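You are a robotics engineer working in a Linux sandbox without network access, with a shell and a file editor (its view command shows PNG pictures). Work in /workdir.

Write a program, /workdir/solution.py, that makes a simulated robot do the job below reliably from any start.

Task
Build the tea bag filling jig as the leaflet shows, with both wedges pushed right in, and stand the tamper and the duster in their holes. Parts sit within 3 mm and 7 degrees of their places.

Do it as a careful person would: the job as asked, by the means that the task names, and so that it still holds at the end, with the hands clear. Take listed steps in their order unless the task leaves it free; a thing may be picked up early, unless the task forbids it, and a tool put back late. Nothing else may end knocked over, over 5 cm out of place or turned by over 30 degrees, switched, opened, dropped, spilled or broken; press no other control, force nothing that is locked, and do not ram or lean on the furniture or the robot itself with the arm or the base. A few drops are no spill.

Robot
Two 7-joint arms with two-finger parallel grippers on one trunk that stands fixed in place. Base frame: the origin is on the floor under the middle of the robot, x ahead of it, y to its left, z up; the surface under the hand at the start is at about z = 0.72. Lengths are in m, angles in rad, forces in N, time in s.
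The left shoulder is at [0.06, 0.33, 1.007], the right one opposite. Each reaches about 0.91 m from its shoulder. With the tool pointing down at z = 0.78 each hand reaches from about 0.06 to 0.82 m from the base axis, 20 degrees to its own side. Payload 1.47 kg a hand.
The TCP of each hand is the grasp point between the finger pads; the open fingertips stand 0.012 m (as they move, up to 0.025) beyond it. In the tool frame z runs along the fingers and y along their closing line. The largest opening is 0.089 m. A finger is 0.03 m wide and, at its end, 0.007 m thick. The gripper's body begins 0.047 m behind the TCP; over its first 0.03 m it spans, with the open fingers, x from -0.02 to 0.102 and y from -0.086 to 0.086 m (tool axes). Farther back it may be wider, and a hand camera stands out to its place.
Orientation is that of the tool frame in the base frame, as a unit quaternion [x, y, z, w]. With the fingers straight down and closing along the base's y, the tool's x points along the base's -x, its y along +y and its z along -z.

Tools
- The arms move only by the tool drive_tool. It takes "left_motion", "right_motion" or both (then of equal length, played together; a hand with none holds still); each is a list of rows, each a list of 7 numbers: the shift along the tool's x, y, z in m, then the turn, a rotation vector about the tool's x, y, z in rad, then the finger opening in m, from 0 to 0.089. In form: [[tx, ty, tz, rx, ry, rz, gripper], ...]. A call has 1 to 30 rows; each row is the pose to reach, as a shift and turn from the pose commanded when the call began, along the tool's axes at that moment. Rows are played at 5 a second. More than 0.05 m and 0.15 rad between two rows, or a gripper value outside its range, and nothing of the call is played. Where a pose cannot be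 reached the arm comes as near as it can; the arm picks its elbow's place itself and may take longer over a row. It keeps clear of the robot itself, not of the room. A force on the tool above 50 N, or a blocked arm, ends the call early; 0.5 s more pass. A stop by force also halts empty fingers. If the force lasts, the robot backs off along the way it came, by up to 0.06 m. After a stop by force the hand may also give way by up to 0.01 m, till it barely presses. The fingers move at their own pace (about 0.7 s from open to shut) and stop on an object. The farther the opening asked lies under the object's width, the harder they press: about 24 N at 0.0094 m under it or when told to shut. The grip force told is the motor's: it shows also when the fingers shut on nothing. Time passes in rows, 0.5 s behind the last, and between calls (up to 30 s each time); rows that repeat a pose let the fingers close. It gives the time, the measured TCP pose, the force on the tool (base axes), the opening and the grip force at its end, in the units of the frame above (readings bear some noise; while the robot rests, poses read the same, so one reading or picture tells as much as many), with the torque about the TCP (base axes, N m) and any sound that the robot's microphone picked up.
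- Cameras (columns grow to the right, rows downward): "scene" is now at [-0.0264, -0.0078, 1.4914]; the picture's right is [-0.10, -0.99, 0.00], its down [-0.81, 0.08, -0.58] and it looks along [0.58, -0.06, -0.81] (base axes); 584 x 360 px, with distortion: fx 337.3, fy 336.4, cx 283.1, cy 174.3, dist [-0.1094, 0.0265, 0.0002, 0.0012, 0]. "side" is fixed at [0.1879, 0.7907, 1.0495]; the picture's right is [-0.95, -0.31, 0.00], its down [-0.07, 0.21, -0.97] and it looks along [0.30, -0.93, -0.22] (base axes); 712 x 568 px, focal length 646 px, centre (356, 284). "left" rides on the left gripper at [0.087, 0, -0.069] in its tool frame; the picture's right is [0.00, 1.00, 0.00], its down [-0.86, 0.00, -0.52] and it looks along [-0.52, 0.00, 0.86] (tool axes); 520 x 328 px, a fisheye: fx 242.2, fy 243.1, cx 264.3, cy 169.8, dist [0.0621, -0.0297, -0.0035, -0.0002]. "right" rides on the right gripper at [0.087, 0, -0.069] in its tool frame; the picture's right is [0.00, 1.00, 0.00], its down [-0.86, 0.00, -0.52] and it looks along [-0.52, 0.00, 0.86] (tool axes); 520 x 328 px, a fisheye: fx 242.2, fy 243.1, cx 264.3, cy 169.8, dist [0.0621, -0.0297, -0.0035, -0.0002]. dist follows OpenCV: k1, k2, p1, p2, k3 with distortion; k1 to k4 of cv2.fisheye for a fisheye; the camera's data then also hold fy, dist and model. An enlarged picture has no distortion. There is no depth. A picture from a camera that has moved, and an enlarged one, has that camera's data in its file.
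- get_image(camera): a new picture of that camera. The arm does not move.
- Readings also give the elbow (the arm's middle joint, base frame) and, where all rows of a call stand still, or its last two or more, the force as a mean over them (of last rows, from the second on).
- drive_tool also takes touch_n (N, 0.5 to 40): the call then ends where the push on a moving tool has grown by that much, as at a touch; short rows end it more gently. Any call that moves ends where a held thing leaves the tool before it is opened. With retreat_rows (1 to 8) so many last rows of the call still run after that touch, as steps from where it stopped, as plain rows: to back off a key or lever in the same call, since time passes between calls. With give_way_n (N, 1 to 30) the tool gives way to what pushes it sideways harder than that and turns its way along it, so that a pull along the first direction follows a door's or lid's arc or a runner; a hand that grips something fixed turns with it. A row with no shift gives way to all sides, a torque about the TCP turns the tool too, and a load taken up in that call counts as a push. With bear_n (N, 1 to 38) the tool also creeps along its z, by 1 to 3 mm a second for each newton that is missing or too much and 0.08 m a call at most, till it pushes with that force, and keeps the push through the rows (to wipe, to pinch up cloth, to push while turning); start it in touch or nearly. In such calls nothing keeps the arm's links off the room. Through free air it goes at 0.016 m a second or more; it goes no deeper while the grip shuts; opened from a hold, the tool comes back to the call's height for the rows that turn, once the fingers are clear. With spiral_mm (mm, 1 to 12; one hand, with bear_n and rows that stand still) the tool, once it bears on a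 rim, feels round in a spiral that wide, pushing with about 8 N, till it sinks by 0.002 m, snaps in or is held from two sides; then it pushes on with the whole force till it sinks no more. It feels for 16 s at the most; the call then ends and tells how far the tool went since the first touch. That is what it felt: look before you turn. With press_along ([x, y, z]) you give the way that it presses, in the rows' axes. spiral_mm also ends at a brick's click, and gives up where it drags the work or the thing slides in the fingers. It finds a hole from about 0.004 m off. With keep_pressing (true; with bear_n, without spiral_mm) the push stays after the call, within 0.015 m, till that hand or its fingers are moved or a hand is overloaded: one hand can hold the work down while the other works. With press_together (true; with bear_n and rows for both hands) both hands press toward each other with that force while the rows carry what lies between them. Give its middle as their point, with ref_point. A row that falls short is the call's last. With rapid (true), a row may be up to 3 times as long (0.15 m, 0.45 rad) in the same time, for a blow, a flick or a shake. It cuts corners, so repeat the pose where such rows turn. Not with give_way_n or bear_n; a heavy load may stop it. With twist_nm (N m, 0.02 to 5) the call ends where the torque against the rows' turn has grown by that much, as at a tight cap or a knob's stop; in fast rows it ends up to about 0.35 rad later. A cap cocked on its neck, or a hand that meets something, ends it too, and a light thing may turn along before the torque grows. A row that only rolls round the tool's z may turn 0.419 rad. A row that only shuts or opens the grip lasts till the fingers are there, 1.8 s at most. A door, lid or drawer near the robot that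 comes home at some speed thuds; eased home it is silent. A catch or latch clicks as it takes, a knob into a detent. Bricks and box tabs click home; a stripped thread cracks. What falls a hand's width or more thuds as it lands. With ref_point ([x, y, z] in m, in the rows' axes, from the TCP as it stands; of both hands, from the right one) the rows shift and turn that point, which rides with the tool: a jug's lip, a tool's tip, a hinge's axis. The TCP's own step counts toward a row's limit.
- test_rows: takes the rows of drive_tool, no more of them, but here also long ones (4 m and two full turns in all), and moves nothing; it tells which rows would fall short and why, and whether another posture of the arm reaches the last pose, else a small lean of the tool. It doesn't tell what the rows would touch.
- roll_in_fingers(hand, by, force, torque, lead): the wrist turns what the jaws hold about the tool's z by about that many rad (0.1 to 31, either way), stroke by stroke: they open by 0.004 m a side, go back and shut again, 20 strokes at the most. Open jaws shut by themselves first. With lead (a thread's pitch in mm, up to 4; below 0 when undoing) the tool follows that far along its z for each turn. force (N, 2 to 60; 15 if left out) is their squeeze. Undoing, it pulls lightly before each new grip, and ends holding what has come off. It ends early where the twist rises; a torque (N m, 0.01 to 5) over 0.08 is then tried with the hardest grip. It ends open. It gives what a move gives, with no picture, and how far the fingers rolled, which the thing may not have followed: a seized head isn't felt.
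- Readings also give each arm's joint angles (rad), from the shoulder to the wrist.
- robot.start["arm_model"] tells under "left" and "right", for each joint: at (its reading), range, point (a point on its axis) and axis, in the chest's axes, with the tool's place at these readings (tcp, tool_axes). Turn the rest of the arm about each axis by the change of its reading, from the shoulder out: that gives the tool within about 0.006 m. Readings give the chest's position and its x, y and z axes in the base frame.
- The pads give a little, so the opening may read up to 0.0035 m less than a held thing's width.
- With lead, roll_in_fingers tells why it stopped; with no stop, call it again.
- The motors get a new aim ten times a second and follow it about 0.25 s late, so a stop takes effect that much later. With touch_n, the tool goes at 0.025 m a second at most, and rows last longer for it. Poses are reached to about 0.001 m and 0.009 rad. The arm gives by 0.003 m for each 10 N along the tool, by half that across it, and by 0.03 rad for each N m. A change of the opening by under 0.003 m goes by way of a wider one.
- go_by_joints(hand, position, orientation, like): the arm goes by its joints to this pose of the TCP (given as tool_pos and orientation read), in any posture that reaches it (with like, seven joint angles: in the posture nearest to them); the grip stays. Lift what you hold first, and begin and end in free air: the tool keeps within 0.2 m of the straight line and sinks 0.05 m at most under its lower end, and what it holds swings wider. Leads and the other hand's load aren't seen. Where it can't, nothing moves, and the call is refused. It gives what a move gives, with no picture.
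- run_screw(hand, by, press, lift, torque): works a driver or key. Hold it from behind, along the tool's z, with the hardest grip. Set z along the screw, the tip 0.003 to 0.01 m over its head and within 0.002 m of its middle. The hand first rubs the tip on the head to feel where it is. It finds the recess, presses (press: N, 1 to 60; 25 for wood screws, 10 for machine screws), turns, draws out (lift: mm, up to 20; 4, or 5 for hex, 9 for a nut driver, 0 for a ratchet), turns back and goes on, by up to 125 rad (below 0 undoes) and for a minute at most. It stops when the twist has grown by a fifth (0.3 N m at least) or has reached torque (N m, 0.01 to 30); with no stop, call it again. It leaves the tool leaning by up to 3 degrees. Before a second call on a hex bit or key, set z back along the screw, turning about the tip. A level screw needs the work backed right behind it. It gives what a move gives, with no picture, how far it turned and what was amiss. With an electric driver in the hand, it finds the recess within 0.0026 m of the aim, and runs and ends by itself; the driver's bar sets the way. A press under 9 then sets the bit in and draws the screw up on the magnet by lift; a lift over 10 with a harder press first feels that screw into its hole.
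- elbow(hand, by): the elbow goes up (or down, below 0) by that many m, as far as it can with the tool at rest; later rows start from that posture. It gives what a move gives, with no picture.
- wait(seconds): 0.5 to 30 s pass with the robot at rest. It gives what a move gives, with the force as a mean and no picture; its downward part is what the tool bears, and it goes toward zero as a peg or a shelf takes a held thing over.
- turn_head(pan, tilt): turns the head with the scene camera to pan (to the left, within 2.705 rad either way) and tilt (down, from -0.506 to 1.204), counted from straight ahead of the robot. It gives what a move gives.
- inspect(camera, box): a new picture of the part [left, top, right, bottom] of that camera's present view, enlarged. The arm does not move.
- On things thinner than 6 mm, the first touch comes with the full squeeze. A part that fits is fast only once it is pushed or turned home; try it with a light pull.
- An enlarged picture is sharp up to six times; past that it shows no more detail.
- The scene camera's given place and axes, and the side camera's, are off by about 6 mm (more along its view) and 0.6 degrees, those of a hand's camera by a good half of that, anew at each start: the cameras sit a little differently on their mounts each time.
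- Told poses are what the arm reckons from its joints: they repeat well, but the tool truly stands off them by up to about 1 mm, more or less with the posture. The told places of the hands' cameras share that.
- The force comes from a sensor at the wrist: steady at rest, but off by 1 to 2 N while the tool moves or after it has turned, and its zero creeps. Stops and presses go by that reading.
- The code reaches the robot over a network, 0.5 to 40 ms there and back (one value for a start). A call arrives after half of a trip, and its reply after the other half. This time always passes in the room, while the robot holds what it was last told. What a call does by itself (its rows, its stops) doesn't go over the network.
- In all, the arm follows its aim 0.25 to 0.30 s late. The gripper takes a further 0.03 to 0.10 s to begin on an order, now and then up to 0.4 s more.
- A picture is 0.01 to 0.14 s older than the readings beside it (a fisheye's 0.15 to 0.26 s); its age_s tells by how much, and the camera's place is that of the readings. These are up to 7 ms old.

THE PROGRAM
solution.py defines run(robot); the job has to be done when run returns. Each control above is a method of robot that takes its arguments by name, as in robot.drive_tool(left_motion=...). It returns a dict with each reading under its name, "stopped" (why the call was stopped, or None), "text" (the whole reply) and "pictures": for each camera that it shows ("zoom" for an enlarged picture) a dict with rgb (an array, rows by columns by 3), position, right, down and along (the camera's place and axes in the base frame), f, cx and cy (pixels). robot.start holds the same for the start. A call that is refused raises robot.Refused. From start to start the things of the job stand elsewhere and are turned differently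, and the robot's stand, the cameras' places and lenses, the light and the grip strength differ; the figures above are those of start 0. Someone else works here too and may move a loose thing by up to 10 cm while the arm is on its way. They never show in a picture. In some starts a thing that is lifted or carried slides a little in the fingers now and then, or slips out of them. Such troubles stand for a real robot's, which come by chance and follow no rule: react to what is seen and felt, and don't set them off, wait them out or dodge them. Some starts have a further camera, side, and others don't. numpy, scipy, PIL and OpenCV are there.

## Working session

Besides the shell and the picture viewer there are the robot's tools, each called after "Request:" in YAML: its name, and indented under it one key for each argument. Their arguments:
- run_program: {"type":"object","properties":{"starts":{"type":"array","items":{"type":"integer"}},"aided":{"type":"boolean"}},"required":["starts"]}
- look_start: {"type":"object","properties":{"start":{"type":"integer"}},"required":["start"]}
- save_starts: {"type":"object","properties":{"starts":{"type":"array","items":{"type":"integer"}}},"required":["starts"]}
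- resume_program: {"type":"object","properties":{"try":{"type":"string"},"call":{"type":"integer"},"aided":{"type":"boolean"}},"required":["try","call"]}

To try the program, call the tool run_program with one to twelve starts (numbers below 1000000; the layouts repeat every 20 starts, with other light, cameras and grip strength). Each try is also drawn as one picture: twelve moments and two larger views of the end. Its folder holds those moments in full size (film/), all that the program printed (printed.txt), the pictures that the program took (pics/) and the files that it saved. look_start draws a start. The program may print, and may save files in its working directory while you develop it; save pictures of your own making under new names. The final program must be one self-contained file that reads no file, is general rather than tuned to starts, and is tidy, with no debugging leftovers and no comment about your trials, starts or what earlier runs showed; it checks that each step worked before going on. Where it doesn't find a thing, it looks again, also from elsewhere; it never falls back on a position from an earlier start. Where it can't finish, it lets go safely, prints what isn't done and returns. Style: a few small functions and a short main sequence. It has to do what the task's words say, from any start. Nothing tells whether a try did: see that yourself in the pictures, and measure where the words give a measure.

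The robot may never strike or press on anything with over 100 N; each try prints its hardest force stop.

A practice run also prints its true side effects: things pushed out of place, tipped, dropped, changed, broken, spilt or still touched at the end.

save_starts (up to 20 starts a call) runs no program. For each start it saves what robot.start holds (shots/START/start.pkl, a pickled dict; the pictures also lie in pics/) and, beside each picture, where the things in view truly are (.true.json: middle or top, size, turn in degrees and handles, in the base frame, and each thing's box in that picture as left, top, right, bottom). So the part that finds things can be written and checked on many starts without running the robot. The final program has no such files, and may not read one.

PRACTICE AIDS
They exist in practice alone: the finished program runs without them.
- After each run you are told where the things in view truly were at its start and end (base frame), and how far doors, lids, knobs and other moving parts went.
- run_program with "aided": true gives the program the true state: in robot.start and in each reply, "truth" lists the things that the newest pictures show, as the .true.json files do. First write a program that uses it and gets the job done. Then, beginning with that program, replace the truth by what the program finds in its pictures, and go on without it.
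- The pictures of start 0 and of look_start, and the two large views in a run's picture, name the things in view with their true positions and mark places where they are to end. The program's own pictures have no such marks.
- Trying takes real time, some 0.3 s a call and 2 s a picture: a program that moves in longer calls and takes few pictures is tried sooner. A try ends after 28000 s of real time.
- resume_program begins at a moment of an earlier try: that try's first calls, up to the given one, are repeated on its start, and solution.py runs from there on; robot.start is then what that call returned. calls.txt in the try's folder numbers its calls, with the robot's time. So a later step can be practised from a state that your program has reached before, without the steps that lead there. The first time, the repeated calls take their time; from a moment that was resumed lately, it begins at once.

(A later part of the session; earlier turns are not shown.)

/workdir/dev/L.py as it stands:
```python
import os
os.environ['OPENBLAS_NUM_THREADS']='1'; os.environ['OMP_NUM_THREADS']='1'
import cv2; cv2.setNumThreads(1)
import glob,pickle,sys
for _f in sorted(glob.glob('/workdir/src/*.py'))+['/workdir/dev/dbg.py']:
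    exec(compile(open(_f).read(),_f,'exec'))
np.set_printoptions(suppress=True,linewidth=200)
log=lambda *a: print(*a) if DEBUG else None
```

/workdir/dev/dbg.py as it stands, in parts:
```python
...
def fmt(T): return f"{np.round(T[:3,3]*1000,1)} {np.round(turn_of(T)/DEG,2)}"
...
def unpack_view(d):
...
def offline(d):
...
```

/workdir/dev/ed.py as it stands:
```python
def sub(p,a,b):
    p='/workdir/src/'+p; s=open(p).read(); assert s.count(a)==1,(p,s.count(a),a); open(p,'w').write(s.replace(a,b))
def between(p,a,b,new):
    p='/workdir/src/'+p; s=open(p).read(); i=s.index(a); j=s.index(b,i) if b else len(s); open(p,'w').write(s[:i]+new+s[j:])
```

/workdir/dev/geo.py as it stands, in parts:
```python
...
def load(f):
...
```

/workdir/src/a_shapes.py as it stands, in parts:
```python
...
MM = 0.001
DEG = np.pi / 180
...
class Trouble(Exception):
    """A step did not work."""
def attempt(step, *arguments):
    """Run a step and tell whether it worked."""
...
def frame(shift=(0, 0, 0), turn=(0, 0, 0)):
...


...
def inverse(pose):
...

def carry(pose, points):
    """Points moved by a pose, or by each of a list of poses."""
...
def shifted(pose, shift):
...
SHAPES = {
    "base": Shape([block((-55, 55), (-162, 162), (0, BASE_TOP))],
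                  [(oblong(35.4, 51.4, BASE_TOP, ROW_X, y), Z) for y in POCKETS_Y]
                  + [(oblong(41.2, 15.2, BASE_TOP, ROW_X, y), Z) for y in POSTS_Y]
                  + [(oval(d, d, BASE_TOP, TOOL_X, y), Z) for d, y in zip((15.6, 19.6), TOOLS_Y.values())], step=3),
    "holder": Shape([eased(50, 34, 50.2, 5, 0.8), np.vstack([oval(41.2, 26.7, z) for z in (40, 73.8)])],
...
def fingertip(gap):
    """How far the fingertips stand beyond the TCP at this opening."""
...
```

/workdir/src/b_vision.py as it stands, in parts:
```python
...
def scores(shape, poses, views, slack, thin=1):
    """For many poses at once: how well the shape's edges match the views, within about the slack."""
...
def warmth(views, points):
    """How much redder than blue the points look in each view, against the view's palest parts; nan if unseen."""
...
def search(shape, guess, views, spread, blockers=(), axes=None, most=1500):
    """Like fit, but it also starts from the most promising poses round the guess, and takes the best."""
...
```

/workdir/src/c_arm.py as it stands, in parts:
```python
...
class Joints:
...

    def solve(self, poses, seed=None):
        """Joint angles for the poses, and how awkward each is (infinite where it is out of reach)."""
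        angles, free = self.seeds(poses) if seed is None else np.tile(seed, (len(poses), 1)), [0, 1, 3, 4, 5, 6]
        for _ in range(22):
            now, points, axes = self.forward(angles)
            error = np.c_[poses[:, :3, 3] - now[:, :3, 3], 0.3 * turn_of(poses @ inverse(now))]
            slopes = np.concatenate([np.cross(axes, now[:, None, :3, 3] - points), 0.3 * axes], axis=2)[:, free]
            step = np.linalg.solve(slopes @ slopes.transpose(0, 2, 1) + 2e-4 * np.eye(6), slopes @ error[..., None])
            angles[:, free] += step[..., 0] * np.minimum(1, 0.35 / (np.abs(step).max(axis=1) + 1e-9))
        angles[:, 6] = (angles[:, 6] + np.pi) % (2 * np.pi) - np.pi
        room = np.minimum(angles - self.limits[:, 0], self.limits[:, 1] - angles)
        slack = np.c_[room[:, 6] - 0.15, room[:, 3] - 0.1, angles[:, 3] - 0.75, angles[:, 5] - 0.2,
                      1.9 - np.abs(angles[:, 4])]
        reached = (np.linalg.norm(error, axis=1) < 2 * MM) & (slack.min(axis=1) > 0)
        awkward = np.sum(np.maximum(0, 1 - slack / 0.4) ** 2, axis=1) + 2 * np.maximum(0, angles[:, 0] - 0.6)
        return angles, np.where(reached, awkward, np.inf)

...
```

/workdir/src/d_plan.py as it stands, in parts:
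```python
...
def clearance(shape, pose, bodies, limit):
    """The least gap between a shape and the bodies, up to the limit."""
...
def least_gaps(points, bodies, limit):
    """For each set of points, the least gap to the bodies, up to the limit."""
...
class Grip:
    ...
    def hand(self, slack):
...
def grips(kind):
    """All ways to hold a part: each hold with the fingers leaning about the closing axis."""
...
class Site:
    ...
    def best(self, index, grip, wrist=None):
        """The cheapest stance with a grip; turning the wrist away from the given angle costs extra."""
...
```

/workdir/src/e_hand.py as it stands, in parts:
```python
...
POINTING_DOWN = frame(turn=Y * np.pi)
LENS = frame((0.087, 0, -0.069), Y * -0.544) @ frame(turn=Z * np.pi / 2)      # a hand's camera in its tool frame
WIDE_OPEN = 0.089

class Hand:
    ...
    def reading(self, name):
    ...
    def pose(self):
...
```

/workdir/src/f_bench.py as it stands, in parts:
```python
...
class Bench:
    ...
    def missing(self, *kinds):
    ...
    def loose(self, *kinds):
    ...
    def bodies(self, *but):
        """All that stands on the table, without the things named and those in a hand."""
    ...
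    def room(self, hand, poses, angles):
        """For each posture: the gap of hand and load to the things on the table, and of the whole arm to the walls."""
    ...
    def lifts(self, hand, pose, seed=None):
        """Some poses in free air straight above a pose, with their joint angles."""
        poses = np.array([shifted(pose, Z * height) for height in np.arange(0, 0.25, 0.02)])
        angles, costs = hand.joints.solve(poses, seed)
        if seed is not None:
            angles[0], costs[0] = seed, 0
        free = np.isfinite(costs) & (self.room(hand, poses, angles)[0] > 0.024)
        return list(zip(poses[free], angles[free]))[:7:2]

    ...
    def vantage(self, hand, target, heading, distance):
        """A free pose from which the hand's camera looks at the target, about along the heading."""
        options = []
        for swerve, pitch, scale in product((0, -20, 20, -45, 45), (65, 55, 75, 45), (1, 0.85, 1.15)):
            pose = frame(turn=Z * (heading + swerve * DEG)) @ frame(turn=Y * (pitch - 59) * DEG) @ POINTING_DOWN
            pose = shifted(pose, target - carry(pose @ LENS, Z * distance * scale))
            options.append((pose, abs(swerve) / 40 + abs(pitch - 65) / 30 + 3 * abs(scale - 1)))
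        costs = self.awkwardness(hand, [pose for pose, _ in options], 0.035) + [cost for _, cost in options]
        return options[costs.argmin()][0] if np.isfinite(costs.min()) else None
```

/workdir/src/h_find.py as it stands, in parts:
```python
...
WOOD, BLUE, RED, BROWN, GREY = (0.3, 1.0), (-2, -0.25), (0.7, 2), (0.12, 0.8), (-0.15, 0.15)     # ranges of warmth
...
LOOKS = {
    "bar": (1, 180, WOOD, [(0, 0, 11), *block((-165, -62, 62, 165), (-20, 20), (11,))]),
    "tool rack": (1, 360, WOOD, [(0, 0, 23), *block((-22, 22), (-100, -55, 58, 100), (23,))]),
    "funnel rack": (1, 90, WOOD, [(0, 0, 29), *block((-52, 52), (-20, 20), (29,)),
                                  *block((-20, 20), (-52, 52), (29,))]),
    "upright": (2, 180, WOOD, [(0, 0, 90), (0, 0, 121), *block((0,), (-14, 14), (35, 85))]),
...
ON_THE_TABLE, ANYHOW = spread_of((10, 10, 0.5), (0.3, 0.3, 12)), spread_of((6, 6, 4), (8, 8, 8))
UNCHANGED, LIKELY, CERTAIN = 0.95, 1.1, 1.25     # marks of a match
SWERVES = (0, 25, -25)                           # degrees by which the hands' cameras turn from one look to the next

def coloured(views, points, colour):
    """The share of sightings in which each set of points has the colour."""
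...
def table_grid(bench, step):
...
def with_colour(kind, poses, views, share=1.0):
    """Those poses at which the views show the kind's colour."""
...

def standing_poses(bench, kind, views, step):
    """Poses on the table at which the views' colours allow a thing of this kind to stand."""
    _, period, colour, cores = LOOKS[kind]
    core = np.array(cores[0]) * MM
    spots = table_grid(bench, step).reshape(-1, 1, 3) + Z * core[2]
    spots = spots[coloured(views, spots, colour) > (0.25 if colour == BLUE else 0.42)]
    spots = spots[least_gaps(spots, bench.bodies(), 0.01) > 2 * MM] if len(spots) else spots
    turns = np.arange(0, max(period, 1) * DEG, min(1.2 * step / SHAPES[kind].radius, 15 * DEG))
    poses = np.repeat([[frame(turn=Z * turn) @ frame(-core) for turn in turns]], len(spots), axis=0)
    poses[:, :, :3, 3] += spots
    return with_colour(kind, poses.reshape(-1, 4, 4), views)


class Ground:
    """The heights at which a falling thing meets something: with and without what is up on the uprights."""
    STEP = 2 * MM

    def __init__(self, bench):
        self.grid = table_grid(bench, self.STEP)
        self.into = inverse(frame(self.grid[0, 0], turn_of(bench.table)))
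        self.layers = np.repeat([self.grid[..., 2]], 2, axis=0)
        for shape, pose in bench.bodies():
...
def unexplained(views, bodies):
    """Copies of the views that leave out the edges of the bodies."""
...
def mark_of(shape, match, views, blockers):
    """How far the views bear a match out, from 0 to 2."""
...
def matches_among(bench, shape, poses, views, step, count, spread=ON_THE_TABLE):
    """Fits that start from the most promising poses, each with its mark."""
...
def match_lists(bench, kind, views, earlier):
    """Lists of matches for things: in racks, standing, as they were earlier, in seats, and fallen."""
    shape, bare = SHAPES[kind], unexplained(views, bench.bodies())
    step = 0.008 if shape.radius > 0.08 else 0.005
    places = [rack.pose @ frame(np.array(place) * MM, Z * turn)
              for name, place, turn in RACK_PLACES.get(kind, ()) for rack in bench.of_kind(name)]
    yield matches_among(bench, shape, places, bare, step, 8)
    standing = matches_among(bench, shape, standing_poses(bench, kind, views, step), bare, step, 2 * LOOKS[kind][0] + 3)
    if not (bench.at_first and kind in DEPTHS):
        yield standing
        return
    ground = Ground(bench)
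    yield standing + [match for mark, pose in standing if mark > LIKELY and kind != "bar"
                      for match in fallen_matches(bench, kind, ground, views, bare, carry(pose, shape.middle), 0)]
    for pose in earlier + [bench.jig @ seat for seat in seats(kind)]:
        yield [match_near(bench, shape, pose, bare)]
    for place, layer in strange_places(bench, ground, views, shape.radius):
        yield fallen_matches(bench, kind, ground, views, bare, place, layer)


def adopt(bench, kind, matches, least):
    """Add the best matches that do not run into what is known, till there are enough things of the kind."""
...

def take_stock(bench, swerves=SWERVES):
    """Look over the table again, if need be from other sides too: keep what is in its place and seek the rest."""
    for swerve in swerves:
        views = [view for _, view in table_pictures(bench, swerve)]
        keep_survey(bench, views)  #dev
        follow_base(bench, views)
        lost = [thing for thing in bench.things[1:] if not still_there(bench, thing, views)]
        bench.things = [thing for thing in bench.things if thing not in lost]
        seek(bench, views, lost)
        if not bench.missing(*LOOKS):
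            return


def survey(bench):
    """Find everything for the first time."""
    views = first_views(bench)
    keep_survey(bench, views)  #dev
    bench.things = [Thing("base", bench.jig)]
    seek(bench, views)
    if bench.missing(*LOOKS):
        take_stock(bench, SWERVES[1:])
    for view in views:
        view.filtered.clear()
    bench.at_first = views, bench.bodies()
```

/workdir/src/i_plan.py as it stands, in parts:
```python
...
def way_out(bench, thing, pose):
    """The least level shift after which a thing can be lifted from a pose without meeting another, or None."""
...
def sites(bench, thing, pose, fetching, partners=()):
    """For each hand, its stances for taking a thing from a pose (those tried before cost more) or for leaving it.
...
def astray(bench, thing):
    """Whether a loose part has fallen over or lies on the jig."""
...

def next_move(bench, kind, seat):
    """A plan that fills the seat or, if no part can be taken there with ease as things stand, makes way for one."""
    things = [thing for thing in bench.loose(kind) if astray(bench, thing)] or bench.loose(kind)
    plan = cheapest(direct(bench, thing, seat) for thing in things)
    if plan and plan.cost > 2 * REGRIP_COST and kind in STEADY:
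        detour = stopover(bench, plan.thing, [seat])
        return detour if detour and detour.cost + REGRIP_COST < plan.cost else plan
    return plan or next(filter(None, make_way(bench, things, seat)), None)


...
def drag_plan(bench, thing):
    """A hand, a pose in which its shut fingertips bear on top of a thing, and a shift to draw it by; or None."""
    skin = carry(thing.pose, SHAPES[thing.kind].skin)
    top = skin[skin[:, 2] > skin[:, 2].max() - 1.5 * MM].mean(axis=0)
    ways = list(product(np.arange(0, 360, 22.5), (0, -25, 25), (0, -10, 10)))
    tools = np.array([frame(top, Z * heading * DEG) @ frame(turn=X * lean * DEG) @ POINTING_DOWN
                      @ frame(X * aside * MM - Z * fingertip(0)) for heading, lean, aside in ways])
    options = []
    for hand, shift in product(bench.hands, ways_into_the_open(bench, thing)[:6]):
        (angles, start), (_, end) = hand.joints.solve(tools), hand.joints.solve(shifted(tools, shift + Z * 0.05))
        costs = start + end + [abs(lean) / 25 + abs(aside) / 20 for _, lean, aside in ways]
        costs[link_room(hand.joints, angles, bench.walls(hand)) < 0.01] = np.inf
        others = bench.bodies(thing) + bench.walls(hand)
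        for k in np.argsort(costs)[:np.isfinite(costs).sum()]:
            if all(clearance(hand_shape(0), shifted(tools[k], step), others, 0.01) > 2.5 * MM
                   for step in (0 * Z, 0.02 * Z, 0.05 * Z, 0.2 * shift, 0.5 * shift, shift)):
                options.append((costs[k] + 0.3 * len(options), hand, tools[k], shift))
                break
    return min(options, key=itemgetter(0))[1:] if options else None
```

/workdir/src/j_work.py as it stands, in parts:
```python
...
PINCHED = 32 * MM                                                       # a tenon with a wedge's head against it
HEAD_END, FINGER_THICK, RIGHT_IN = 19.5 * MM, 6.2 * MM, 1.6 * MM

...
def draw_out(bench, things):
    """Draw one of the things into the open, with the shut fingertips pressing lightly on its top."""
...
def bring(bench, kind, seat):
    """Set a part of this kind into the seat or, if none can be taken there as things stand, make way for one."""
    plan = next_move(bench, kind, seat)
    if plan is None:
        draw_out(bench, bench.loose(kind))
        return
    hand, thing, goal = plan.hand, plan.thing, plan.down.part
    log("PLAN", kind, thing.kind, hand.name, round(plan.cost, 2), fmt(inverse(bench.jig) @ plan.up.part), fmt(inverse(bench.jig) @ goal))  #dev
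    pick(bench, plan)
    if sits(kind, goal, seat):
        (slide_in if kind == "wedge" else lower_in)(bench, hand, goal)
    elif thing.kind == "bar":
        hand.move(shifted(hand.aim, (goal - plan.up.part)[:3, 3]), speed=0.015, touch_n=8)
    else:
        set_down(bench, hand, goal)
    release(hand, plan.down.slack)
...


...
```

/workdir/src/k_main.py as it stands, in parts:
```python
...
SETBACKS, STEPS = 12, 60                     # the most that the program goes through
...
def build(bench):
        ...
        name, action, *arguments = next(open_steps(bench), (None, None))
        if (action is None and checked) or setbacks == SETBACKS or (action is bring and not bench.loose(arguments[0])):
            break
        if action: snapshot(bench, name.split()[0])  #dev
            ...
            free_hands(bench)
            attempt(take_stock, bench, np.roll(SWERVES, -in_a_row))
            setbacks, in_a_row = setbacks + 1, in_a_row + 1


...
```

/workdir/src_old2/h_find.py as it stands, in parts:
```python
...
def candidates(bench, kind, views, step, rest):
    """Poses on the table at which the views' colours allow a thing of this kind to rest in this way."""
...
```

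View /workdir/runs/024_start71/film.png

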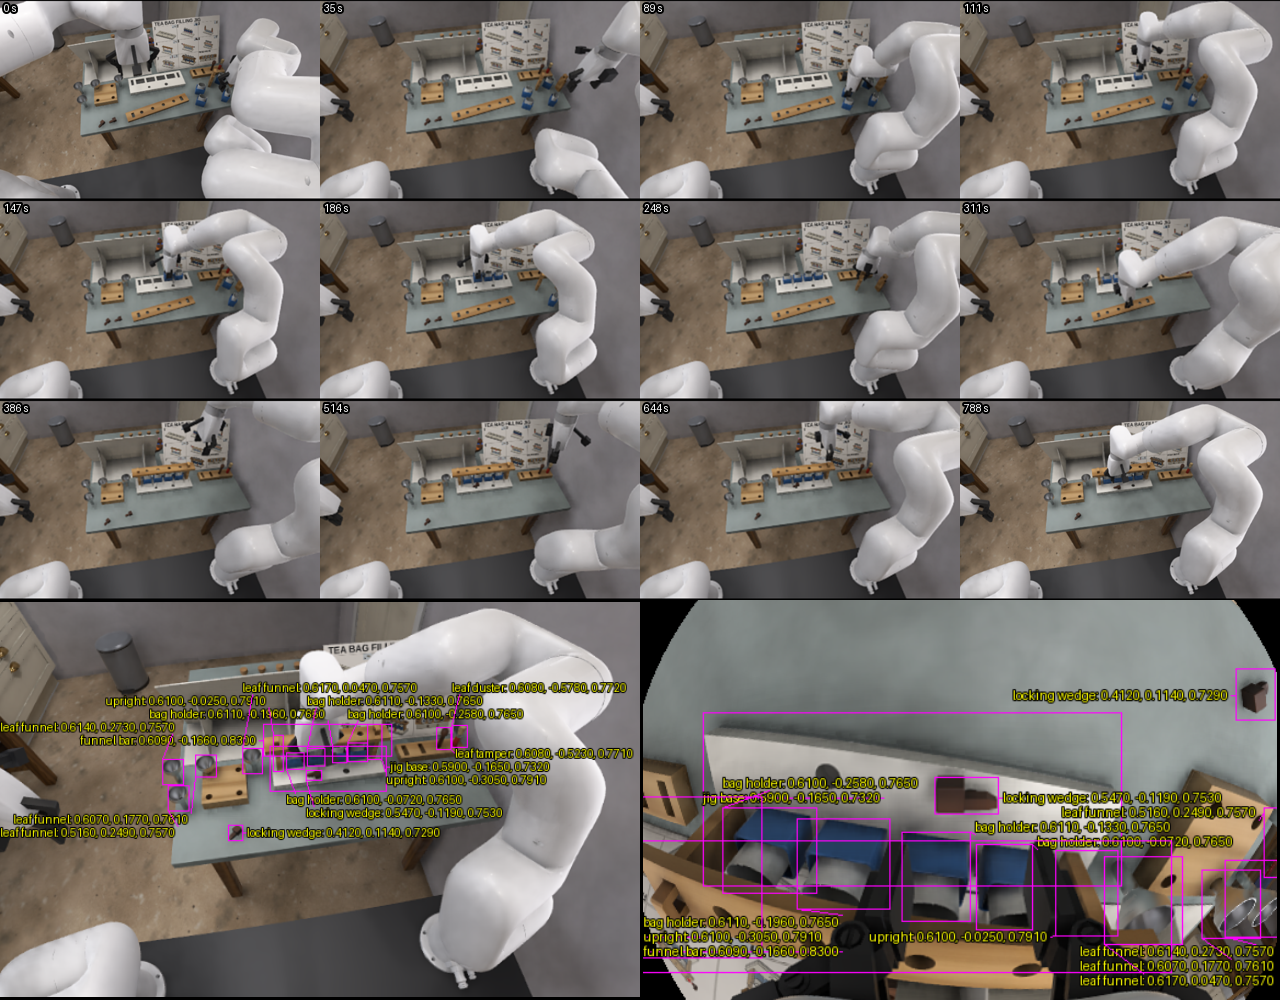

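```bash
cd /workdir; cat > dev/t41.py <<'EOF'
exec(open('/workdir/dev/L.py').read())
b=offline(pickle.load(open('runs/024_start71/s419_wedge.pkl','rb'))); h=b.hands[0]
print(fmt(h.aim),h.reading('joint angles'),h.reading('finger_gap'))
poses=np.array([shifted(h.aim,Z*z) for z in np.arange(0,0.25,0.02)])
a,c=h.joints.solve(poses,h.reading('joint angles')); print(np.round(a,2),c); print([np.round(r*1000) for r in b.room(h,poses,a)])
b=offline(pickle.load(open('runs/024_start71/s297_wedge.pkl','rb')))
w=[t for t in b.loose('wedge') if astray(b,t)][0]; print(fmt(inverse(b.jig)@w.pose), way_out(b,w,w.pose))
for h,s in zip(b.hands,sites(b,w,w.pose,True)):
    for i,g in enumerate(grips('wedge')):
        if np.isfinite(s.costs[i]).any():
            st=s.best(i,g); t=s.tools[i,0]
            print(h.name,i,g.width,round(g.cost,1),'lean',round(np.degrees(np.arccos(-t[2,2]))),'x',np.round(t[:3,0],1),'z',np.round(t[:3,2],1),round(s.costs[i,0],1),round(st.cost,1),[round(1000*clearance(g.hand(0.009),shifted(t,Z*z),b.bodies(w),0.02)) for z in (0,0.016,0.036,0.08)])
EOF
python dev/t41.py
```

```text
[ 541.  -120.5  848.7] [-17.17 177.91   0.18] [ 0.367  0.312  0.047  2.007 -0.028  0.799 -2.901] 0.0488
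[[ 0.37  0.31  0.05  2.01 -0.03  0.8  -2.9 ]
 [ 0.37  0.28  0.05  1.99 -0.02  0.85 -2.9 ]
 [ 0.37  0.25  0.05  1.97 -0.02  0.9  -2.91]
 [ 0.37  0.22  0.05  1.94 -0.02  0.96 -2.91]
 [ 0.37  0.2   0.05  1.91 -0.02  1.01 -2.91]
 [ 0.37  0.18  0.05  1.88 -0.02  1.06 -2.91]
 [ 0.37  0.17  0.05  1.84 -0.01  1.12 -2.91]
 [ 0.37  0.15  0.05  1.8  -0.01  1.17 -2.91]
 [ 0.37  0.14  0.05  1.75 -0.01  1.23 -2.91]
 [ 0.37  0.14  0.05  1.7  -0.01  1.28 -2.91]
 [ 0.37  0.14  0.05  1.65 -0.01  1.34 -2.91]
 [ 0.37  0.14  0.05  1.58 -0.01  1.4  -2.92]
 [ 0.37  0.15  0.05  1.52 -0.01  1.45 -2.92]] [0.9913973       inf       inf       inf       inf       inf       inf       inf       inf       inf       inf       inf       inf]
[array([18., 19., 31., 40., 40., 40., 40., 40., 40., 40., 40., 40., 40.]), array([40., 40., 40., 40., 40., 40., 40., 40., 40., 40., 40., 40., 40.])]
[-22.9  49.3  23.5] [ -0.21  -3.42 -72.92] [-0.015  0.     0.   ]
right 0 0.018000000000000002 0.0 lean 3 x [-0.3  1.  -0. ] z [ 0. -0. -1.] 0.0 inf [-17, -7, -6, -5]
right 1 0.018000000000000002 0.0 lean 7 x [-0.3  0.9  0.1] z [-0.   0.1 -1. ] 0.0 inf [-16, -8, -6, -6]
right 2 0.018000000000000002 0.0 lean 17 x [-0.3  0.9  0.3] z [-0.1  0.3 -1. ] 0.2 inf [-18, -6, -6, -6]
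right 3 0.018000000000000002 1.0 lean 27 x [-0.3  0.8  0.5] z [-0.1  0.4 -0.9] 0.6 inf [-20, -9, -6, -5]
right 4 0.018000000000000002 1.5 lean 47 x [-0.2  0.6  0.7] z [-0.2  0.7 -0.7] 1.8 inf [-29, -22, -7, -5]
right 5 0.018000000000000002 1.0 lean 57 x [-0.2  0.5  0.8] z [-0.2  0.8 -0.5] 2.7 inf [-31, -28, -16, -5]
right 17 0.018000000000000002 0.0 lean 3 x [-0.3  1.  -0. ] z [ 0. -0. -1.] 0.0 inf [-18, -6, -6, -5]
right 18 0.018000000000000002 0.0 lean 13 x [-0.3  0.9 -0.2] z [ 0.1 -0.2 -1. ] 0.1 inf [-18, -7, -8, -6]
right 19 0.018000000000000002 0.0 lean 23 x [-0.3  0.9 -0.4] z [ 0.1 -0.4 -0.9] 0.4 inf [-20, -9, -9, -4]
right 20 0.018000000000000002 1.0 lean 33 x [-0.2  0.8 -0.5] z [ 0.2 -0.5 -0.8] 0.9 inf [-20, -12, -8, -3]
right 21 0.018000000000000002 1.5 lean 53 x [-0.2  0.6 -0.8] z [ 0.3 -0.8 -0.6] 2.5 inf [-14, -15, -11, -4]
right 34 0.018000000000000002 0.0 lean 3 x [ 0.3 -1.   0. ] z [ 0. -0. -1.] 0.0 inf [-18, -6, -6, -5]
right 35 0.018000000000000002 0.0 lean 13 x [ 0.3 -0.9  0.2] z [ 0.1 -0.2 -1. ] 0.1 inf [-18, -7, -8, -6]
right 36 0.018000000000000002 0.0 lean 23 x [ 0.3 -0.9  0.4] z [ 0.1 -0.4 -0.9] 0.4 inf [-20, -9, -9, -4]
right 37 0.018000000000000002 1.0 lean 33 x [ 0.2 -0.8  0.5] z [ 0.2 -0.5 -0.8] 0.9 inf [-20, -12, -8, -4]
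right 38 0.018000000000000002 1.5 lean 53 x [ 0.2 -0.6  0.8] z [ 0.3 -0.8 -0.6] 2.5 inf [-14, -15, -11, -4]
right 39 0.018000000000000002 1.0 lean 63 x [ 0.1 -0.4  0.9] z [ 0.3 -0.8 -0.5] 3.5 inf [-10, -14, -13, -4]
right 51 0.018000000000000002 0.0 lean 3 x [ 0.3 -1.   0. ] z [ 0. -0. -1.] 0.0 inf [-17, -7, -6, -5]
right 52 0.018000000000000002 0.0 lean 7 x [ 0.3 -0.9 -0.1] z [-0.   0.1 -1. ] 0.0 inf [-16, -8, -6, -6]
right 53 0.018000000000000002 0.0 lean 17 x [ 0.3 -0.9 -0.3] z [-0.1  0.3 -1. ] 0.2 inf [-18, -6, -6, -6]
right 54 0.018000000000000002 1.0 lean 27 x [ 0.3 -0.8 -0.5] z [-0.1  0.4 -0.9] 0.6 inf [-20, -9, -6, -6]
right 55 0.018000000000000002 1.5 lean 47 x [ 0.2 -0.6 -0.7] z [-0.2  0.7 -0.7] 1.8 inf [-29, -22, -12, -6]
right 56 0.018000000000000002 1.0 lean 57 x [ 0.2 -0.5 -0.8] z [-0.2  0.8 -0.5] 2.7 inf [-31, -28, -16, -9]
right 128 0.039 2.5 lean 3 x [1.  0.3 0. ] z [ 0. -0. -1.] 0.0 inf [-8, -3, 0, 0]
right 134 0.039 2.5 lean 3 x [1.  0.3 0. ] z [ 0. -0. -1.] 0.0 inf [-20, -7, -8, -4]
left 0 0.018000000000000002 0.0 lean 3 x [-0.3  1.  -0. ] z [ 0. -0. -1.] 0.3 inf [-17, -7, -6, -5]
left 17 0.018000000000000002 0.0 lean 3 x [-0.3  1.  -0. ] z [ 0. -0. -1.] 0.3 inf [-18, -6, -6, -5]
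left 18 0.018000000000000002 0.0 lean 13 x [-0.3  0.9 -0.2] z [ 0.1 -0.2 -1. ] 0.3 inf [-18, -7, -8, -6]
left 19 0.018000000000000002 0.0 lean 23 x [-0.3  0.9 -0.4] z [ 0.1 -0.4 -0.9] 0.7 inf [-20, -9, -9, -4]
left 20 0.018000000000000002 1.0 lean 33 x [-0.2  0.8 -0.5] z [ 0.2 -0.5 -0.8] 1.4 inf [-20, -12, -8, -3]
left 34 0.018000000000000002 0.0 lean 3 x [ 0.3 -1.   0. ] z [ 0. -0. -1.] 0.2 inf [-18, -6, -6, -5]
left 35 0.018000000000000002 0.0 lean 13 x [ 0.3 -0.9  0.2] z [ 0.1 -0.2 -1. ] 0.3 inf [-18, -7, -8, -6]
left 36 0.018000000000000002 0.0 lean 23 x [ 0.3 -0.9  0.4] z [ 0.1 -0.4 -0.9] 0.7 inf [-20, -9, -9, -4]
left 37 0.018000000000000002 1.0 lean 33 x [ 0.2 -0.8  0.5] z [ 0.2 -0.5 -0.8] 1.4 inf [-20, -12, -8, -4]
left 51 0.018000000000000002 0.0 lean 3 x [ 0.3 -1.   0. ] z [ 0. -0. -1.] 0.3 inf [-17, -7, -6, -5]
left 128 0.039 2.5 lean 3 x [1.  0.3 0. ] z [ 0. -0. -1.] 0.3 inf [-8, -3, 0, 0]
left 134 0.039 2.5 lean 3 x [1.  0.3 0. ] z [ 0. -0. -1.] 0.2 inf [-20, -7, -8, -4]
left 140 0.039 2.5 lean 3 x [-1.  -0.3 -0. ] z [ 0. -0. -1.] 0.2 inf [-20, -7, -8, -4]
left 146 0.039 2.5 lean 3 x [-1.  -0.3 -0. ] z [ 0. -0. -1.] 0.3 inf [-8, -3, 0, 0]
```

```bash
cd /workdir; cat dev/sv.py; python dev/sv.py a runs/024_start74/v045.pkl -124 218 10 50
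```

```text
exec(open('/workdir/dev/L.py').read())
# usage: sv.py out vNNN.pkl x y z(world m) [radius mm]  -> crops of all views round a point
d=pickle.load(open(sys.argv[2],'rb')); p=np.array(list(map(float,sys.argv[3:6]))); r=float(sys.argv[6])/1000 if len(sys.argv)>6 else 0.09
ims=[]
for v in map(unpack_view,d['views']):
    c=v.project(p); R=int(r*v.scale(p))
    if not v.inside(c[None])[0]: continue
    im=cv2.copyMakeBorder(v.rgb.astype(np.uint8)[:,:,::-1],R,R,R,R,cv2.BORDER_CONSTANT); c=c.astype(int)
    ims.append(im[c[1]:c[1]+2*R,c[0]:c[0]+2*R])
sheet(ims,min(4,len(ims)),(340,340),'v/'+sys.argv[1]+'.png'); print(len(ims))Traceback (most recent call last):
  File "/workdir/dev/sv.py", line 10, in <module>
    sheet(ims,min(4,len(ims)),(340,340),'v/'+sys.argv[1]+'.png'); print(len(ims))
    ~~~~~^^^^^^^^^^^^^^^^^^^^^^^^^^^^^^^^^^^^^^^^^^^^^^^^^^^^^^^
  File "/workdir/dev/dbg.py", line 18, in sheet
    while len(res)%cols: res.append(np.zeros_like(res[0]))
          ~~~~~~~~^~~~~
ZeroDivisionError: integer modulo by zero
```

```bash
cd /workdir; python dev/sv.py a runs/024_start74/v045.pkl 0.516 0.203 0.729 0.05e3
```

```text
10
```

View /workdir/v/a.png

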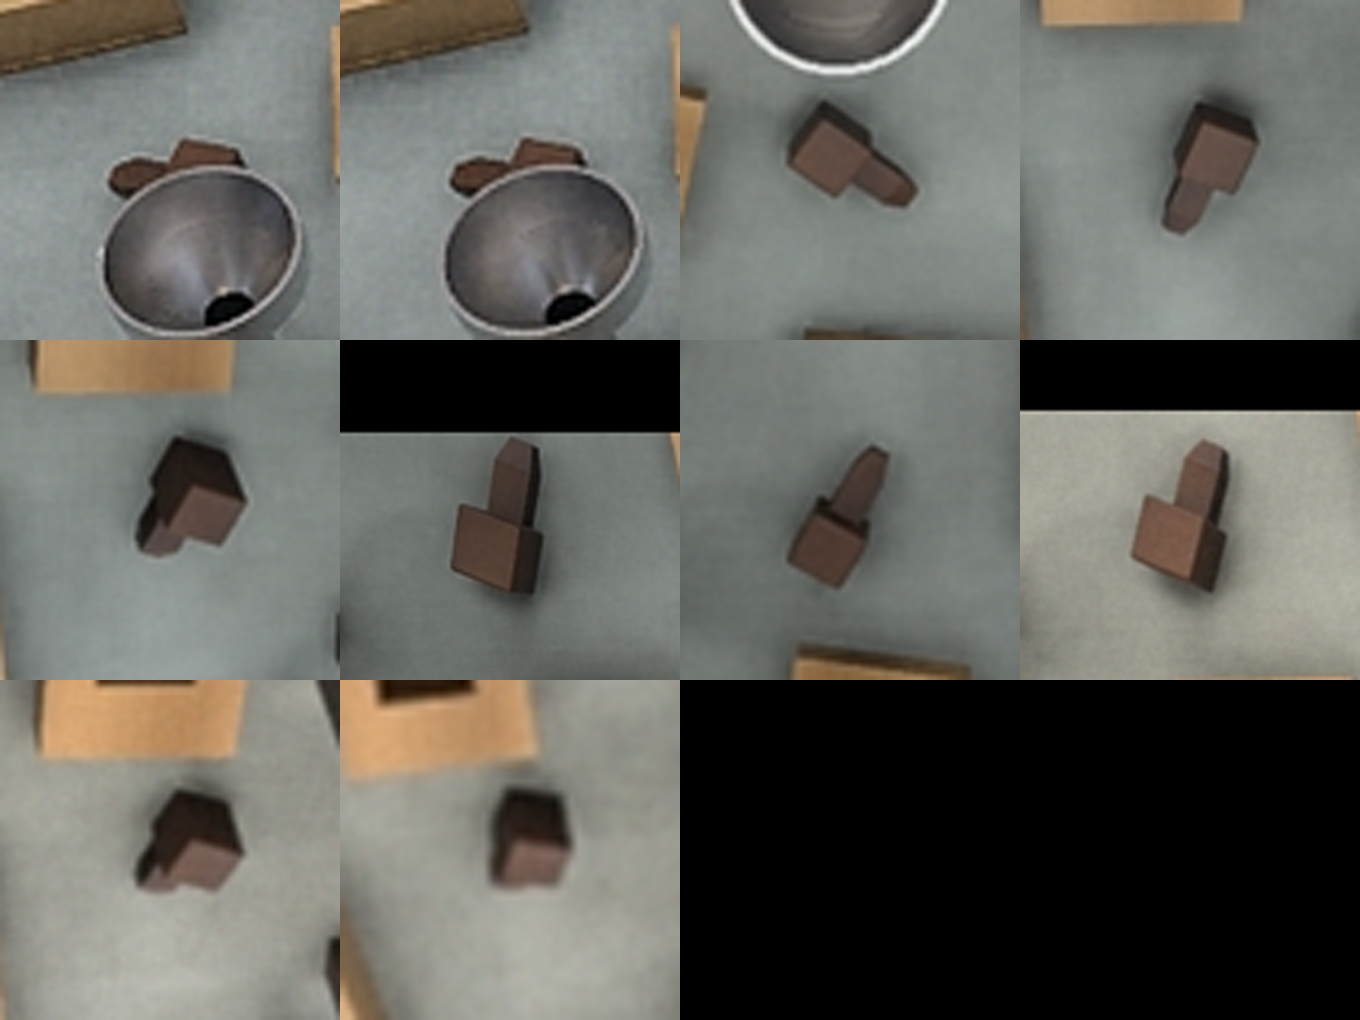

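```bash
cd /workdir; cat > dev/t42.py <<'EOF'
exec(open('/workdir/dev/L.py').read())
D='runs/024_start74/'
b=offline(pickle.load(open(D+'s116_holder.pkl','rb')))
for f in ('v045','v080','v116'):
    vs=[unpack_view(v) for v in pickle.load(open(D+f+'.pkl','rb'))['views']]
    sh=SHAPES['wedge']; T=frame((0.516,0.203,0.72),Z*-111*DEG)
    m=search(sh,T,vs,ON_THE_TABLE,b.bodies()); print(fmt(m.pose),m.quality,mark_of(sh,m,vs,b.bodies()))
    pts=carry(m.pose,np.array(LOOKS['wedge'][3])*MM)
    print(np.round(warmth(vs,pts).T,2)); print(np.round([v.cast for v in vs],2),coloured(vs,pts[None],BROWN))
    P=standing_poses(b,'wedge',vs,0.005); d=np.linalg.norm(P[:,:3,3]-m.pose[:3,3],axis=1); print(len(P),(d<0.006).sum())
EOF
python dev/t42.py
```

```text
[514.3 203.7 720.1] [  -0.05   -0.01 -111.  ] 0.9063094884018269 1.6335472096475212
[[  nan  0.02 -0.02  0.28  0.3   0.34  0.44  0.43   nan   nan  0.42  0.34  0.4 ]
 [  nan  0.01 -0.06  0.26  0.33  0.34  0.44  0.44   nan   nan  0.4   0.32  0.3 ]
 [  nan  0.11  0.06  0.21  0.2   0.4   0.33  0.32   nan   nan  0.3   0.44  0.24]]
[-0.03 -0.01  0.05  0.07  0.01  0.   -0.01 -0.    0.09  0.09  0.08  0.09  0.1 ] [0.79734219]
7587 50
[514.  203.4 720.1] [  -0.03   -0.01 -110.97] 0.9267916743676923 1.6364022045954023
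[[  nan  0.01 -0.01  0.27  0.37  0.33  0.35  0.41   nan   nan  0.43   nan   nan]
 [  nan  0.01 -0.05  0.27  0.32  0.32  0.35  0.4    nan   nan  0.4    nan   nan]
 [  nan  0.09  0.04  0.23  0.24  0.33  0.2   0.29   nan   nan  0.29   nan   nan]]
[-0.03 -0.01  0.05  0.04  0.03  0.01 -0.    0.    0.09  0.09  0.08  0.11  0.09] [0.74688797]
9628 48
[514.3 203.4 720.1] [  -0.03   -0.02 -110.65] 0.9011989993726871 1.6101057037127955
[[  nan  0.03 -0.03  0.3   0.26  0.35  0.48  0.44   nan   nan  0.35  0.35  0.36]
 [  nan  0.01 -0.06  0.26  0.29  0.32  0.47  0.44   nan   nan  0.36  0.34  0.33]
 [  nan  0.09  0.04  0.21  0.21  0.41  0.35  0.36   nan   nan  0.27  0.41  0.29]]
[-0.03 -0.01  0.05  0.06  0.03  0.   -0.01  0.    0.09  0.09  0.09  0.1   0.09] [0.79734219]
8132 54
```

```bash
cd /workdir; cat >> dev/t42.py <<'EOF'
    bare=unexplained(vs,b.bodies())
    for thin in (5,1):
        s=scores(sh,P,bare,0.005,thin); o=np.argsort(-s); k=np.flatnonzero(d[o]<0.006)
        print('thin',thin,'rank',k[:5],np.round(s[o][k[:3]],2),'top',np.round(s[o[:5]],2), 'true',scores(sh,m.pose[None],bare,0.005,thin))
    for mark,pose in matches_among(b,sh,P,bare,0.005,10): print('   ',round(mark,2),fmt(pose),np.round(scores(sh,pose[None],bare,0.005),2))
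    print('best near',fmt(P[o[k[0]]]))
EOF
python dev/t42.py | grep -v '^\[\|^ \['
```

```text
7587 50
thin 5 rank [ 9 30 33 38 69] [0.52 0.48 0.47] top [0.58 0.58 0.56 0.55 0.55] true [0.59354989]
thin 1 rank [13 20 22 23 27] [0.41 0.4  0.39] top [0.45 0.44 0.44 0.44 0.44] true [0.49046419]
    0.62 [564.1  41.2 720.3] [ 0.    0.   79.17] [0.4]
    0.65 [564.3  56.3 720.4] [ 0.    0.   79.59] [0.42]
    0.98 [676.7 216.3 720.3] [ 0.   -0.    4.61] [0.47]
    1.06 [558.6 321.5 720.3] [-0.   -0.   88.65] [0.4]
    0.59 [562.7  88.5 720.3] [ -0.     0.   -72.18] [0.35]
    0.66 [564.   71.2 720.3] [ 0.    0.   79.61] [0.4]
    1.64 [514.1 203.3 720.3] [  -0.05   -0.01 -111.31] [0.49]
    0.67 [ 626.8 -323.4  720.3] [  0.    -0.   -96.54] [0.45]
    0.72 [ 615.7 -389.7  720.3] [  0.    -0.   -96.19] [0.41]
    0.61 [ 567.1 -154.7  720.3] [ -0.    -0.   -71.49] [0.28]
best near [511.9 200.1 720.3] [  -0.     -0.   -109.03]
9628 48
thin 5 rank [14 20 63 65 89] [0.49 0.48 0.44] top [0.59 0.56 0.54 0.54 0.53] true [0.5302979]
thin 1 rank [26 32 33 39 49] [0.39 0.37 0.37] top [0.44 0.44 0.43 0.43 0.43] true [0.44812914]
    0.8 [557.5 295.6 720.3] [ -0.    -0.   108.58] [0.43]
    0.68 [ 566.3 -124.1  720.3] [ -0.     0.   -73.66] [0.37]
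    0.86 [563.1 272.5 720.3] [ -0.    -0.   106.58] [0.41]
    0.65 [564.   80.6 720.3] [ 0.   0.  80.6] [0.43]
    0.95 [673.  215.  720.3] [ 0.    0.   14.64] [0.45]
    0.63 [564.   41.2 720.3] [ 0.    0.   79.76] [0.42]
    0.65 [ 566.2 -144.1  720.3] [  0.     0.   -75.71] [0.36]
    0.59 [563.4  60.3 720.3] [ 0.    0.   80.87] [0.42]
    0.92 [ 628.8 -325.   720.3] [  0.     0.   -93.83] [0.51]
    1.11 [558.1 320.6 720.3] [ 0.   -0.   83.48] [0.39]
best near [511.9 200.1 720.3] [  -0.     -0.   -109.03]
8132 54
thin 5 rank [ 3 12 34 63 98] [0.52 0.48 0.45] top [0.56 0.53 0.53 0.52 0.51] true [0.56652173]
thin 1 rank [15 17 19 22 33] [0.4 0.4 0.4] top [0.46 0.43 0.43 0.42 0.42] true [0.47704653]
    0.87 [555.4 306.4 720.3] [  0.  -0. 104.] [0.47]
    0.63 [564.9  46.7 720.3] [-0.    0.   81.61] [0.41]
    0.76 [561.5 272.4 720.3] [  0.     0.   102.95] [0.45]
    0.57 [564.   76.3 720.3] [ 0.    0.   78.43] [0.39]
    1.0 [673.6 215.9 720.3] [ 0.    0.   17.24] [0.41]
    0.58 [563.7  91.  720.3] [ 0.   -0.   80.27] [0.39]
    0.53 [ 566.8 -120.1  720.3] [  0.     0.   -74.42] [0.38]
    1.63 [514.3 203.4 720.3] [  -0.02   -0.02 -110.96] [0.48]
    0.58 [ 566.5 -145.7  720.3] [ -0.     0.   -75.38] [0.36]
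    0.83 [ 616.9 -389.9  720.3] [  0.    -0.   -93.97] [0.47]
best near [516.9 200.1 720.3] [  -0.     -0.   -109.03]
```

```bash
cd /workdir; cat > /tmp/e.py <<'EOF'
exec(open('/workdir/dev/ed.py').read())
between('h_find.py','def standing_poses','class Ground','''def standing_poses(bench, kind, views, step):
    """Poses on the table at which the known things and the views' colours allow a thing of this kind to stand."""
    _, period, colour, cores = LOOKS[kind]
    cores = np.array(cores) * MM
    spots = table_grid(bench, step).reshape(-1, 1, 3) + Z * cores[0, 2]
    spots = spots[coloured(views, spots, colour) > (0.25 if colour == BLUE else 0.42)]
    turns = np.arange(0, max(period, 1) * DEG, min(1.2 * step / SHAPES[kind].radius, 15 * DEG))
    poses = np.repeat([[frame(turn=Z * turn) @ frame(-cores[0]) for turn in turns]], len(spots), axis=0)
    poses[:, :, :3, 3] += spots
    poses = with_colour(kind, poses.reshape(-1, 4, 4), views)
    return poses[least_gaps(carry(poses, cores), bench.bodies(), 0.01) > 2 * MM] if len(poses) else poses


''')
EOF
cp src/h_find.py /tmp/h_old.py; python /tmp/e.py
cat > dev/t43.py <<'EOF'
exec(open('/workdir/dev/L.py').read())
# rank of the good matches among the standing candidates in first surveys
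for D in sys.argv[1:]:
    b=offline(pickle.load(open(sorted(glob.glob(D+'/s*_*.pkl'))[0],'rb'))); b.things=b.things[:1]; t0=time.time()
    vs=[unpack_view(v) for v in pickle.load(open(sorted(glob.glob(D+'/v*.pkl'))[0],'rb'))['views']]; out=[]
    for kind in LOOKS:
        for n,found in enumerate(match_lists(b,kind,vs,[])):
            k=len(b.things); adopt(b,kind,found,CERTAIN)
            if n:
                good=[i for i,(m,p) in enumerate(found) if any(p is t.pose for t in b.things[k:])]
                rest=[m for i,(m,p) in enumerate(found) if i not in good and all(np.linalg.norm(carry(p,SHAPES[kind].middle)-t.middle)>0.02 for t in b.things[k:])]
                out.append(f"{kind[:2]}{max(good,default=-1)}:{min((found[i][0] for i in good),default=0):.2f}/{max(rest,default=0):.2f}"+'!'*b.missing(kind))
            if not b.missing(kind): break
    print(D[5:],*out,f'{time.time()-t0:.0f}s',flush=True)
EOF
(timeout 570 python dev/t43.py runs/024_* runs/019_start{1,24,28,36} > /tmp/a.txt 2>&1 &); timeout 570 python dev/t43.py runs/021_* runs/019_start{47,49,54,57} > /tmp/b.txt 2>&1; sleep 10; cat /tmp/a.txt /tmp/b.txt
```

```text
024_start62 ba0:1.86/1.34 to0:1.66/1.01 fu0:1.73/0.68 up1:1.27/0.84 ho3:1.43/0.61 fu3:1.46/0.68 we1:1.53/0.84 29s
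024_start69 ba0:1.85/1.30 to0:1.69/1.04 fu0:1.67/0.82 up1:1.45/0.59 ho3:1.43/0.44 fu3:1.56/0.64 we2:1.39/1.12 26s
024_start70 ba0:1.83/1.36 to0:1.69/1.02 fu0:1.69/0.86 up1:1.55/0.74 ho3:1.63/0.67 fu3:1.64/0.67 we1:1.60/1.01 27s
024_start71 ba0:1.82/1.34 to1:1.63/0.59 fu0:1.64/0.87 up1:1.27/0.47 ho3:1.44/0.00 fu2:1.50/0.63 we1:1.70/0.64 25s
024_start72 ba0:1.80/1.31 to0:1.62/1.03 fu0:1.59/0.68 up0:1.51/1.23! ho3:1.47/0.50 fu2:1.44/0.53 we1:1.51/0.94 26s
024_start74 ba0:1.92/1.37 to0:1.72/1.06 fu0:1.69/0.88 up1:1.47/0.69 ho3:1.61/0.53 fu2:1.64/0.63 we1:1.64/0.85 24s
024_start75 ba0:1.87/1.39 to0:1.73/0.72 fu0:1.56/0.00 up1:1.53/0.70 ho3:1.62/0.00 fu2:1.60/0.82 we1:1.67/1.21 23s
024_start76 ba0:1.92/1.40 to0:1.70/0.63 fu0:1.56/0.77 up1:1.58/0.65 ho3:1.52/0.45 fu3:1.53/0.62 we1:1.60/0.66 27s
019_start1 ba0:1.79/1.28 to0:1.53/0.90 fu0:1.42/0.00 up0:1.31/1.25! ho3:1.26/1.25! fu3:1.25/0.55 we1:1.36/0.92 27s
019_start24 ba0:1.79/1.33 to0:1.55/0.66 fu0:1.43/0.00 up0:1.29/1.17! ho3:1.29/0.41 du-1:0.00/0.00! fu2:1.47/0.60 we1:1.53/0.85 28s
019_start28 ba0:1.87/1.37 to0:1.64/1.01 fu0:1.47/0.50 up1:1.31/0.54 ho3:1.45/0.55 fu3:1.42/0.67 we1:1.49/1.13 32s
019_start36 ba0:1.92/1.38 to0:1.69/0.61 fu0:1.62/0.84 up1:1.44/0.36 ho3:1.52/0.00 fu3:1.65/0.62 we1:1.65/0.74 26s
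021_start20 ba0:1.89/1.27 to0:1.52/0.60 fu0:1.46/0.42 up1:1.26/0.67 ho3:1.48/0.45 fu2:1.30/0.64 we1:1.66/1.17 29s
021_start25 ba0:1.81/1.27 to0:1.71/1.01 fu0:1.48/0.64 up1:1.50/0.55 ho3:1.48/0.54 fu2:1.54/0.59 we1:1.39/0.75 26s
021_start30 ba0:1.75/1.26 to0:1.62/0.63 fu0:1.68/0.86 up1:1.52/0.60 ho3:1.54/0.67 fu3:1.34/0.68 we2:1.33/0.92 23s
021_start31 ba0:1.77/1.32 to0:1.59/0.60 fu0:1.59/0.83 up1:1.28/0.87 ho3:1.42/0.59 fu2:1.51/0.56 we1:1.57/0.55 25s
021_start32 ba0:1.84/1.36 to0:1.70/1.04 fu0:1.68/0.73 up1:1.46/0.70 ho3:1.52/0.46 fu2:1.61/0.68 we1:1.61/1.38 27s
021_start33 ba0:1.86/1.28 to0:1.55/0.51 fu0:1.51/0.00 up1:1.41/0.49 ho3:1.37/0.00 fu1:1.59/0.65 we1:1.49/0.94 22s
021_start35 ba0:1.75/1.28 to0:1.61/1.04 fu0:1.48/0.00 up1:1.29/0.56 ho3:1.38/0.00 fu2:1.46/0.66 we1:1.46/0.92 23s
021_start38 ba0:1.89/1.37 to0:1.71/1.04 fu0:1.56/0.79 up1:1.44/0.60 ho3:1.58/0.51 fu1:1.56/0.67 we2:1.62/1.32 30s
019_start47 ba0:1.92/1.40 to0:1.55/0.96 fu0:1.47/0.46 up0:1.59/0.83 ho3:1.48/0.00 fu2:1.51/0.76 we1:1.60/0.97 31s
019_start49 ba0:1.81/1.26 to0:1.70/1.11 fu0:1.71/0.82 up1:1.41/0.62 ho3:1.48/0.48 fu3:1.45/0.58 we1:1.43/0.98 30s
019_start54 ba0:1.85/1.33 to0:1.72/1.08 fu0:1.67/0.93 up1:1.51/0.72 ho3:1.63/0.60 fu2:1.53/0.60 we3:1.48/1.08 32s
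019_start57 ba0:1.86/1.31 to0:1.67/1.06 fu0:1.64/0.69 up1:1.42/0.35 ho3:1.49/0.47 fu2:1.63/0.67 we1:1.67/1.09 26s
```

```bash
cd /workdir; cat > /tmp/e.py <<'EOF'
exec(open('/workdir/dev/ed.py').read())
sub('h_find.py','bare, step, 2 * LOOKS[kind][0] + 3)','bare, step, 2 * LOOKS[kind][0] + 7)')
sub('h_find.py','SWERVES = (0, 25, -25)                           #','SWERVES = (0, 25, -25, 45, -45)                  #')
sub('h_find.py','def take_stock(bench, swerves=SWERVES):','def take_stock(bench, first=0):')
sub('h_find.py','for swerve in swerves:','for swerve in np.roll(SWERVES, -first)[:3]:')
sub('h_find.py','take_stock(bench, SWERVES[1:])','take_stock(bench, 1)')
sub('k_main.py','''        if (action is None and checked) or setbacks == SETBACKS or (action is bring and not bench.loose(arguments[0])):
''','''        lost = action is bring and not bench.loose(arguments[0]) and in_a_row > 2
        if lost or setbacks == SETBACKS or (action is None and checked):
''')
sub('k_main.py','attempt(take_stock, bench, np.roll(SWERVES, -in_a_row))','attempt(take_stock, bench, in_a_row)')
sub('i_plan.py','''def next_move(bench, kind, seat):
    """A plan that fills the seat or, if no part can be taken there with ease as things stand, makes way for one."""
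    things = [thing for thing in bench.loose(kind) if astray(bench, thing)] or bench.loose(kind)
''','''def candidates(bench, kind):
    """The parts of a kind to choose from; any that are astray come first."""
    return [thing for thing in bench.loose(kind) if astray(bench, thing)] or bench.loose(kind)


def next_move(bench, kind, seat):
    """A plan that fills the seat or, if no part can be taken there with ease as things stand, makes way for one."""
    things = candidates(bench, kind)
''')
sub('j_work.py','''    plan = next_move(bench, kind, seat)
    if plan is None:
        draw_out(bench, bench.loose(kind))
''','''    if not bench.loose(kind):
        raise Trouble(f"no loose {kind} is to be seen")
    plan = next_move(bench, kind, seat)
    if plan is None:
        draw_out(bench, candidates(bench, kind))
''')
sub('c_arm.py','''    def solve(self, poses, seed=None):
        """Joint angles for the poses, and how awkward each is (infinite where it is out of reach)."""''','''    def solve(self, poses, seed=None, leeway=0):
        """Joint angles for the poses, and how awkward each is: infinite where it is out of easy reach.

        The joints may go by the leeway beyond the ranges in which they work with ease.
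        """''')
sub('c_arm.py','(slack.min(axis=1) > 0)','(slack.min(axis=1) > -leeway)')
sub('f_bench.py','''        angles, costs = hand.joints.solve(poses, seed)
        if seed''','''        angles, costs = hand.joints.solve(poses, seed, 0.08 if seed is None else 0.5)
        if seed''')
between('i_plan.py','    ways = list(product(np.arange(0, 360, 22.5)','    options = []','''    ways = list(product(np.arange(0, 360, 22.5), (0, -25, 25, -40, 40), (0, -10, 10)))
    tools = np.array([frame(top + Z * FINGER_THICK * np.sin(abs(lean) * DEG), Z * heading * DEG)
                      @ frame(turn=X * lean * DEG) @ POINTING_DOWN @ frame(X * aside * MM - Z * fingertip(0))
                      for heading, lean, aside in ways])
''')
sub('j_work.py','HEAD_END, FINGER_THICK, RIGHT_IN = 19.5 * MM, 6.2 * MM, 1.6 * MM','HEAD_END, RIGHT_IN = 19.5 * MM, 1.6 * MM')
sub('e_hand.py','WIDE_OPEN = 0.089','WIDE_OPEN, FINGER_THICK = 89 * MM, 6.2 * MM')
EOF
python /tmp/e.py; dev/lg.sh 024_start71 190 | grep -A6 'DRAG wedge right'; python dev/sv.py a runs/024_start71/v369.pkl 0.565 -0.117 0.755 50;  python dev/sv.py b runs/024_start71/v409.pkl 0.555 -0.117 0.755 50
```

```text
DRAG wedge right [ 556.6 -120.7 782.7] [-33.39 167.87 -37.22] [-7.00000000e-02 8.57252759e-18 0.00000000e+00]
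 #370 679s r drive [0 0 0 0 0 0 0] -> [491.5 -445.4 1048.8] F[0.5 -0.1 0.2] g0.0 
 #371 685s r go_by -> [556.5 -119.6 892.2] F[0.2 -1.2 0.8] g0.0 
 #372 686s r drive [0 25.4 54.4 0 0 0 0] -> [556.7 -120.8 833.2] F[0.3 -1.2 0.8] g0.0 
 #373 688s r drive [0 24.9 53 0.8 -0.6 -1 0] {'touch_n': 3} -> [556.6 -120 786.1] F[0.2 0.3 1.1] g0.0 stopped in row 3 (right hand): the force on the tool changed by as much as was asked; th
 #374 694s r drive [64.6 24.4 -11.3 -0 0 0 0] {'bear_n': 4 'press_along': [-0.0005965739040951351 0.42221817388327587 0.9064940472734772]} -> [486.5 -120.4 764] F[0.1 -0.1 0.1] g0.0 
 #375 695s r drive [0 -25.3 -54.4 -0 0 0 0] -> [486.1 -119.6 824.3] F[0.3 -0.3 -0.2] g0.0 
10
10
```

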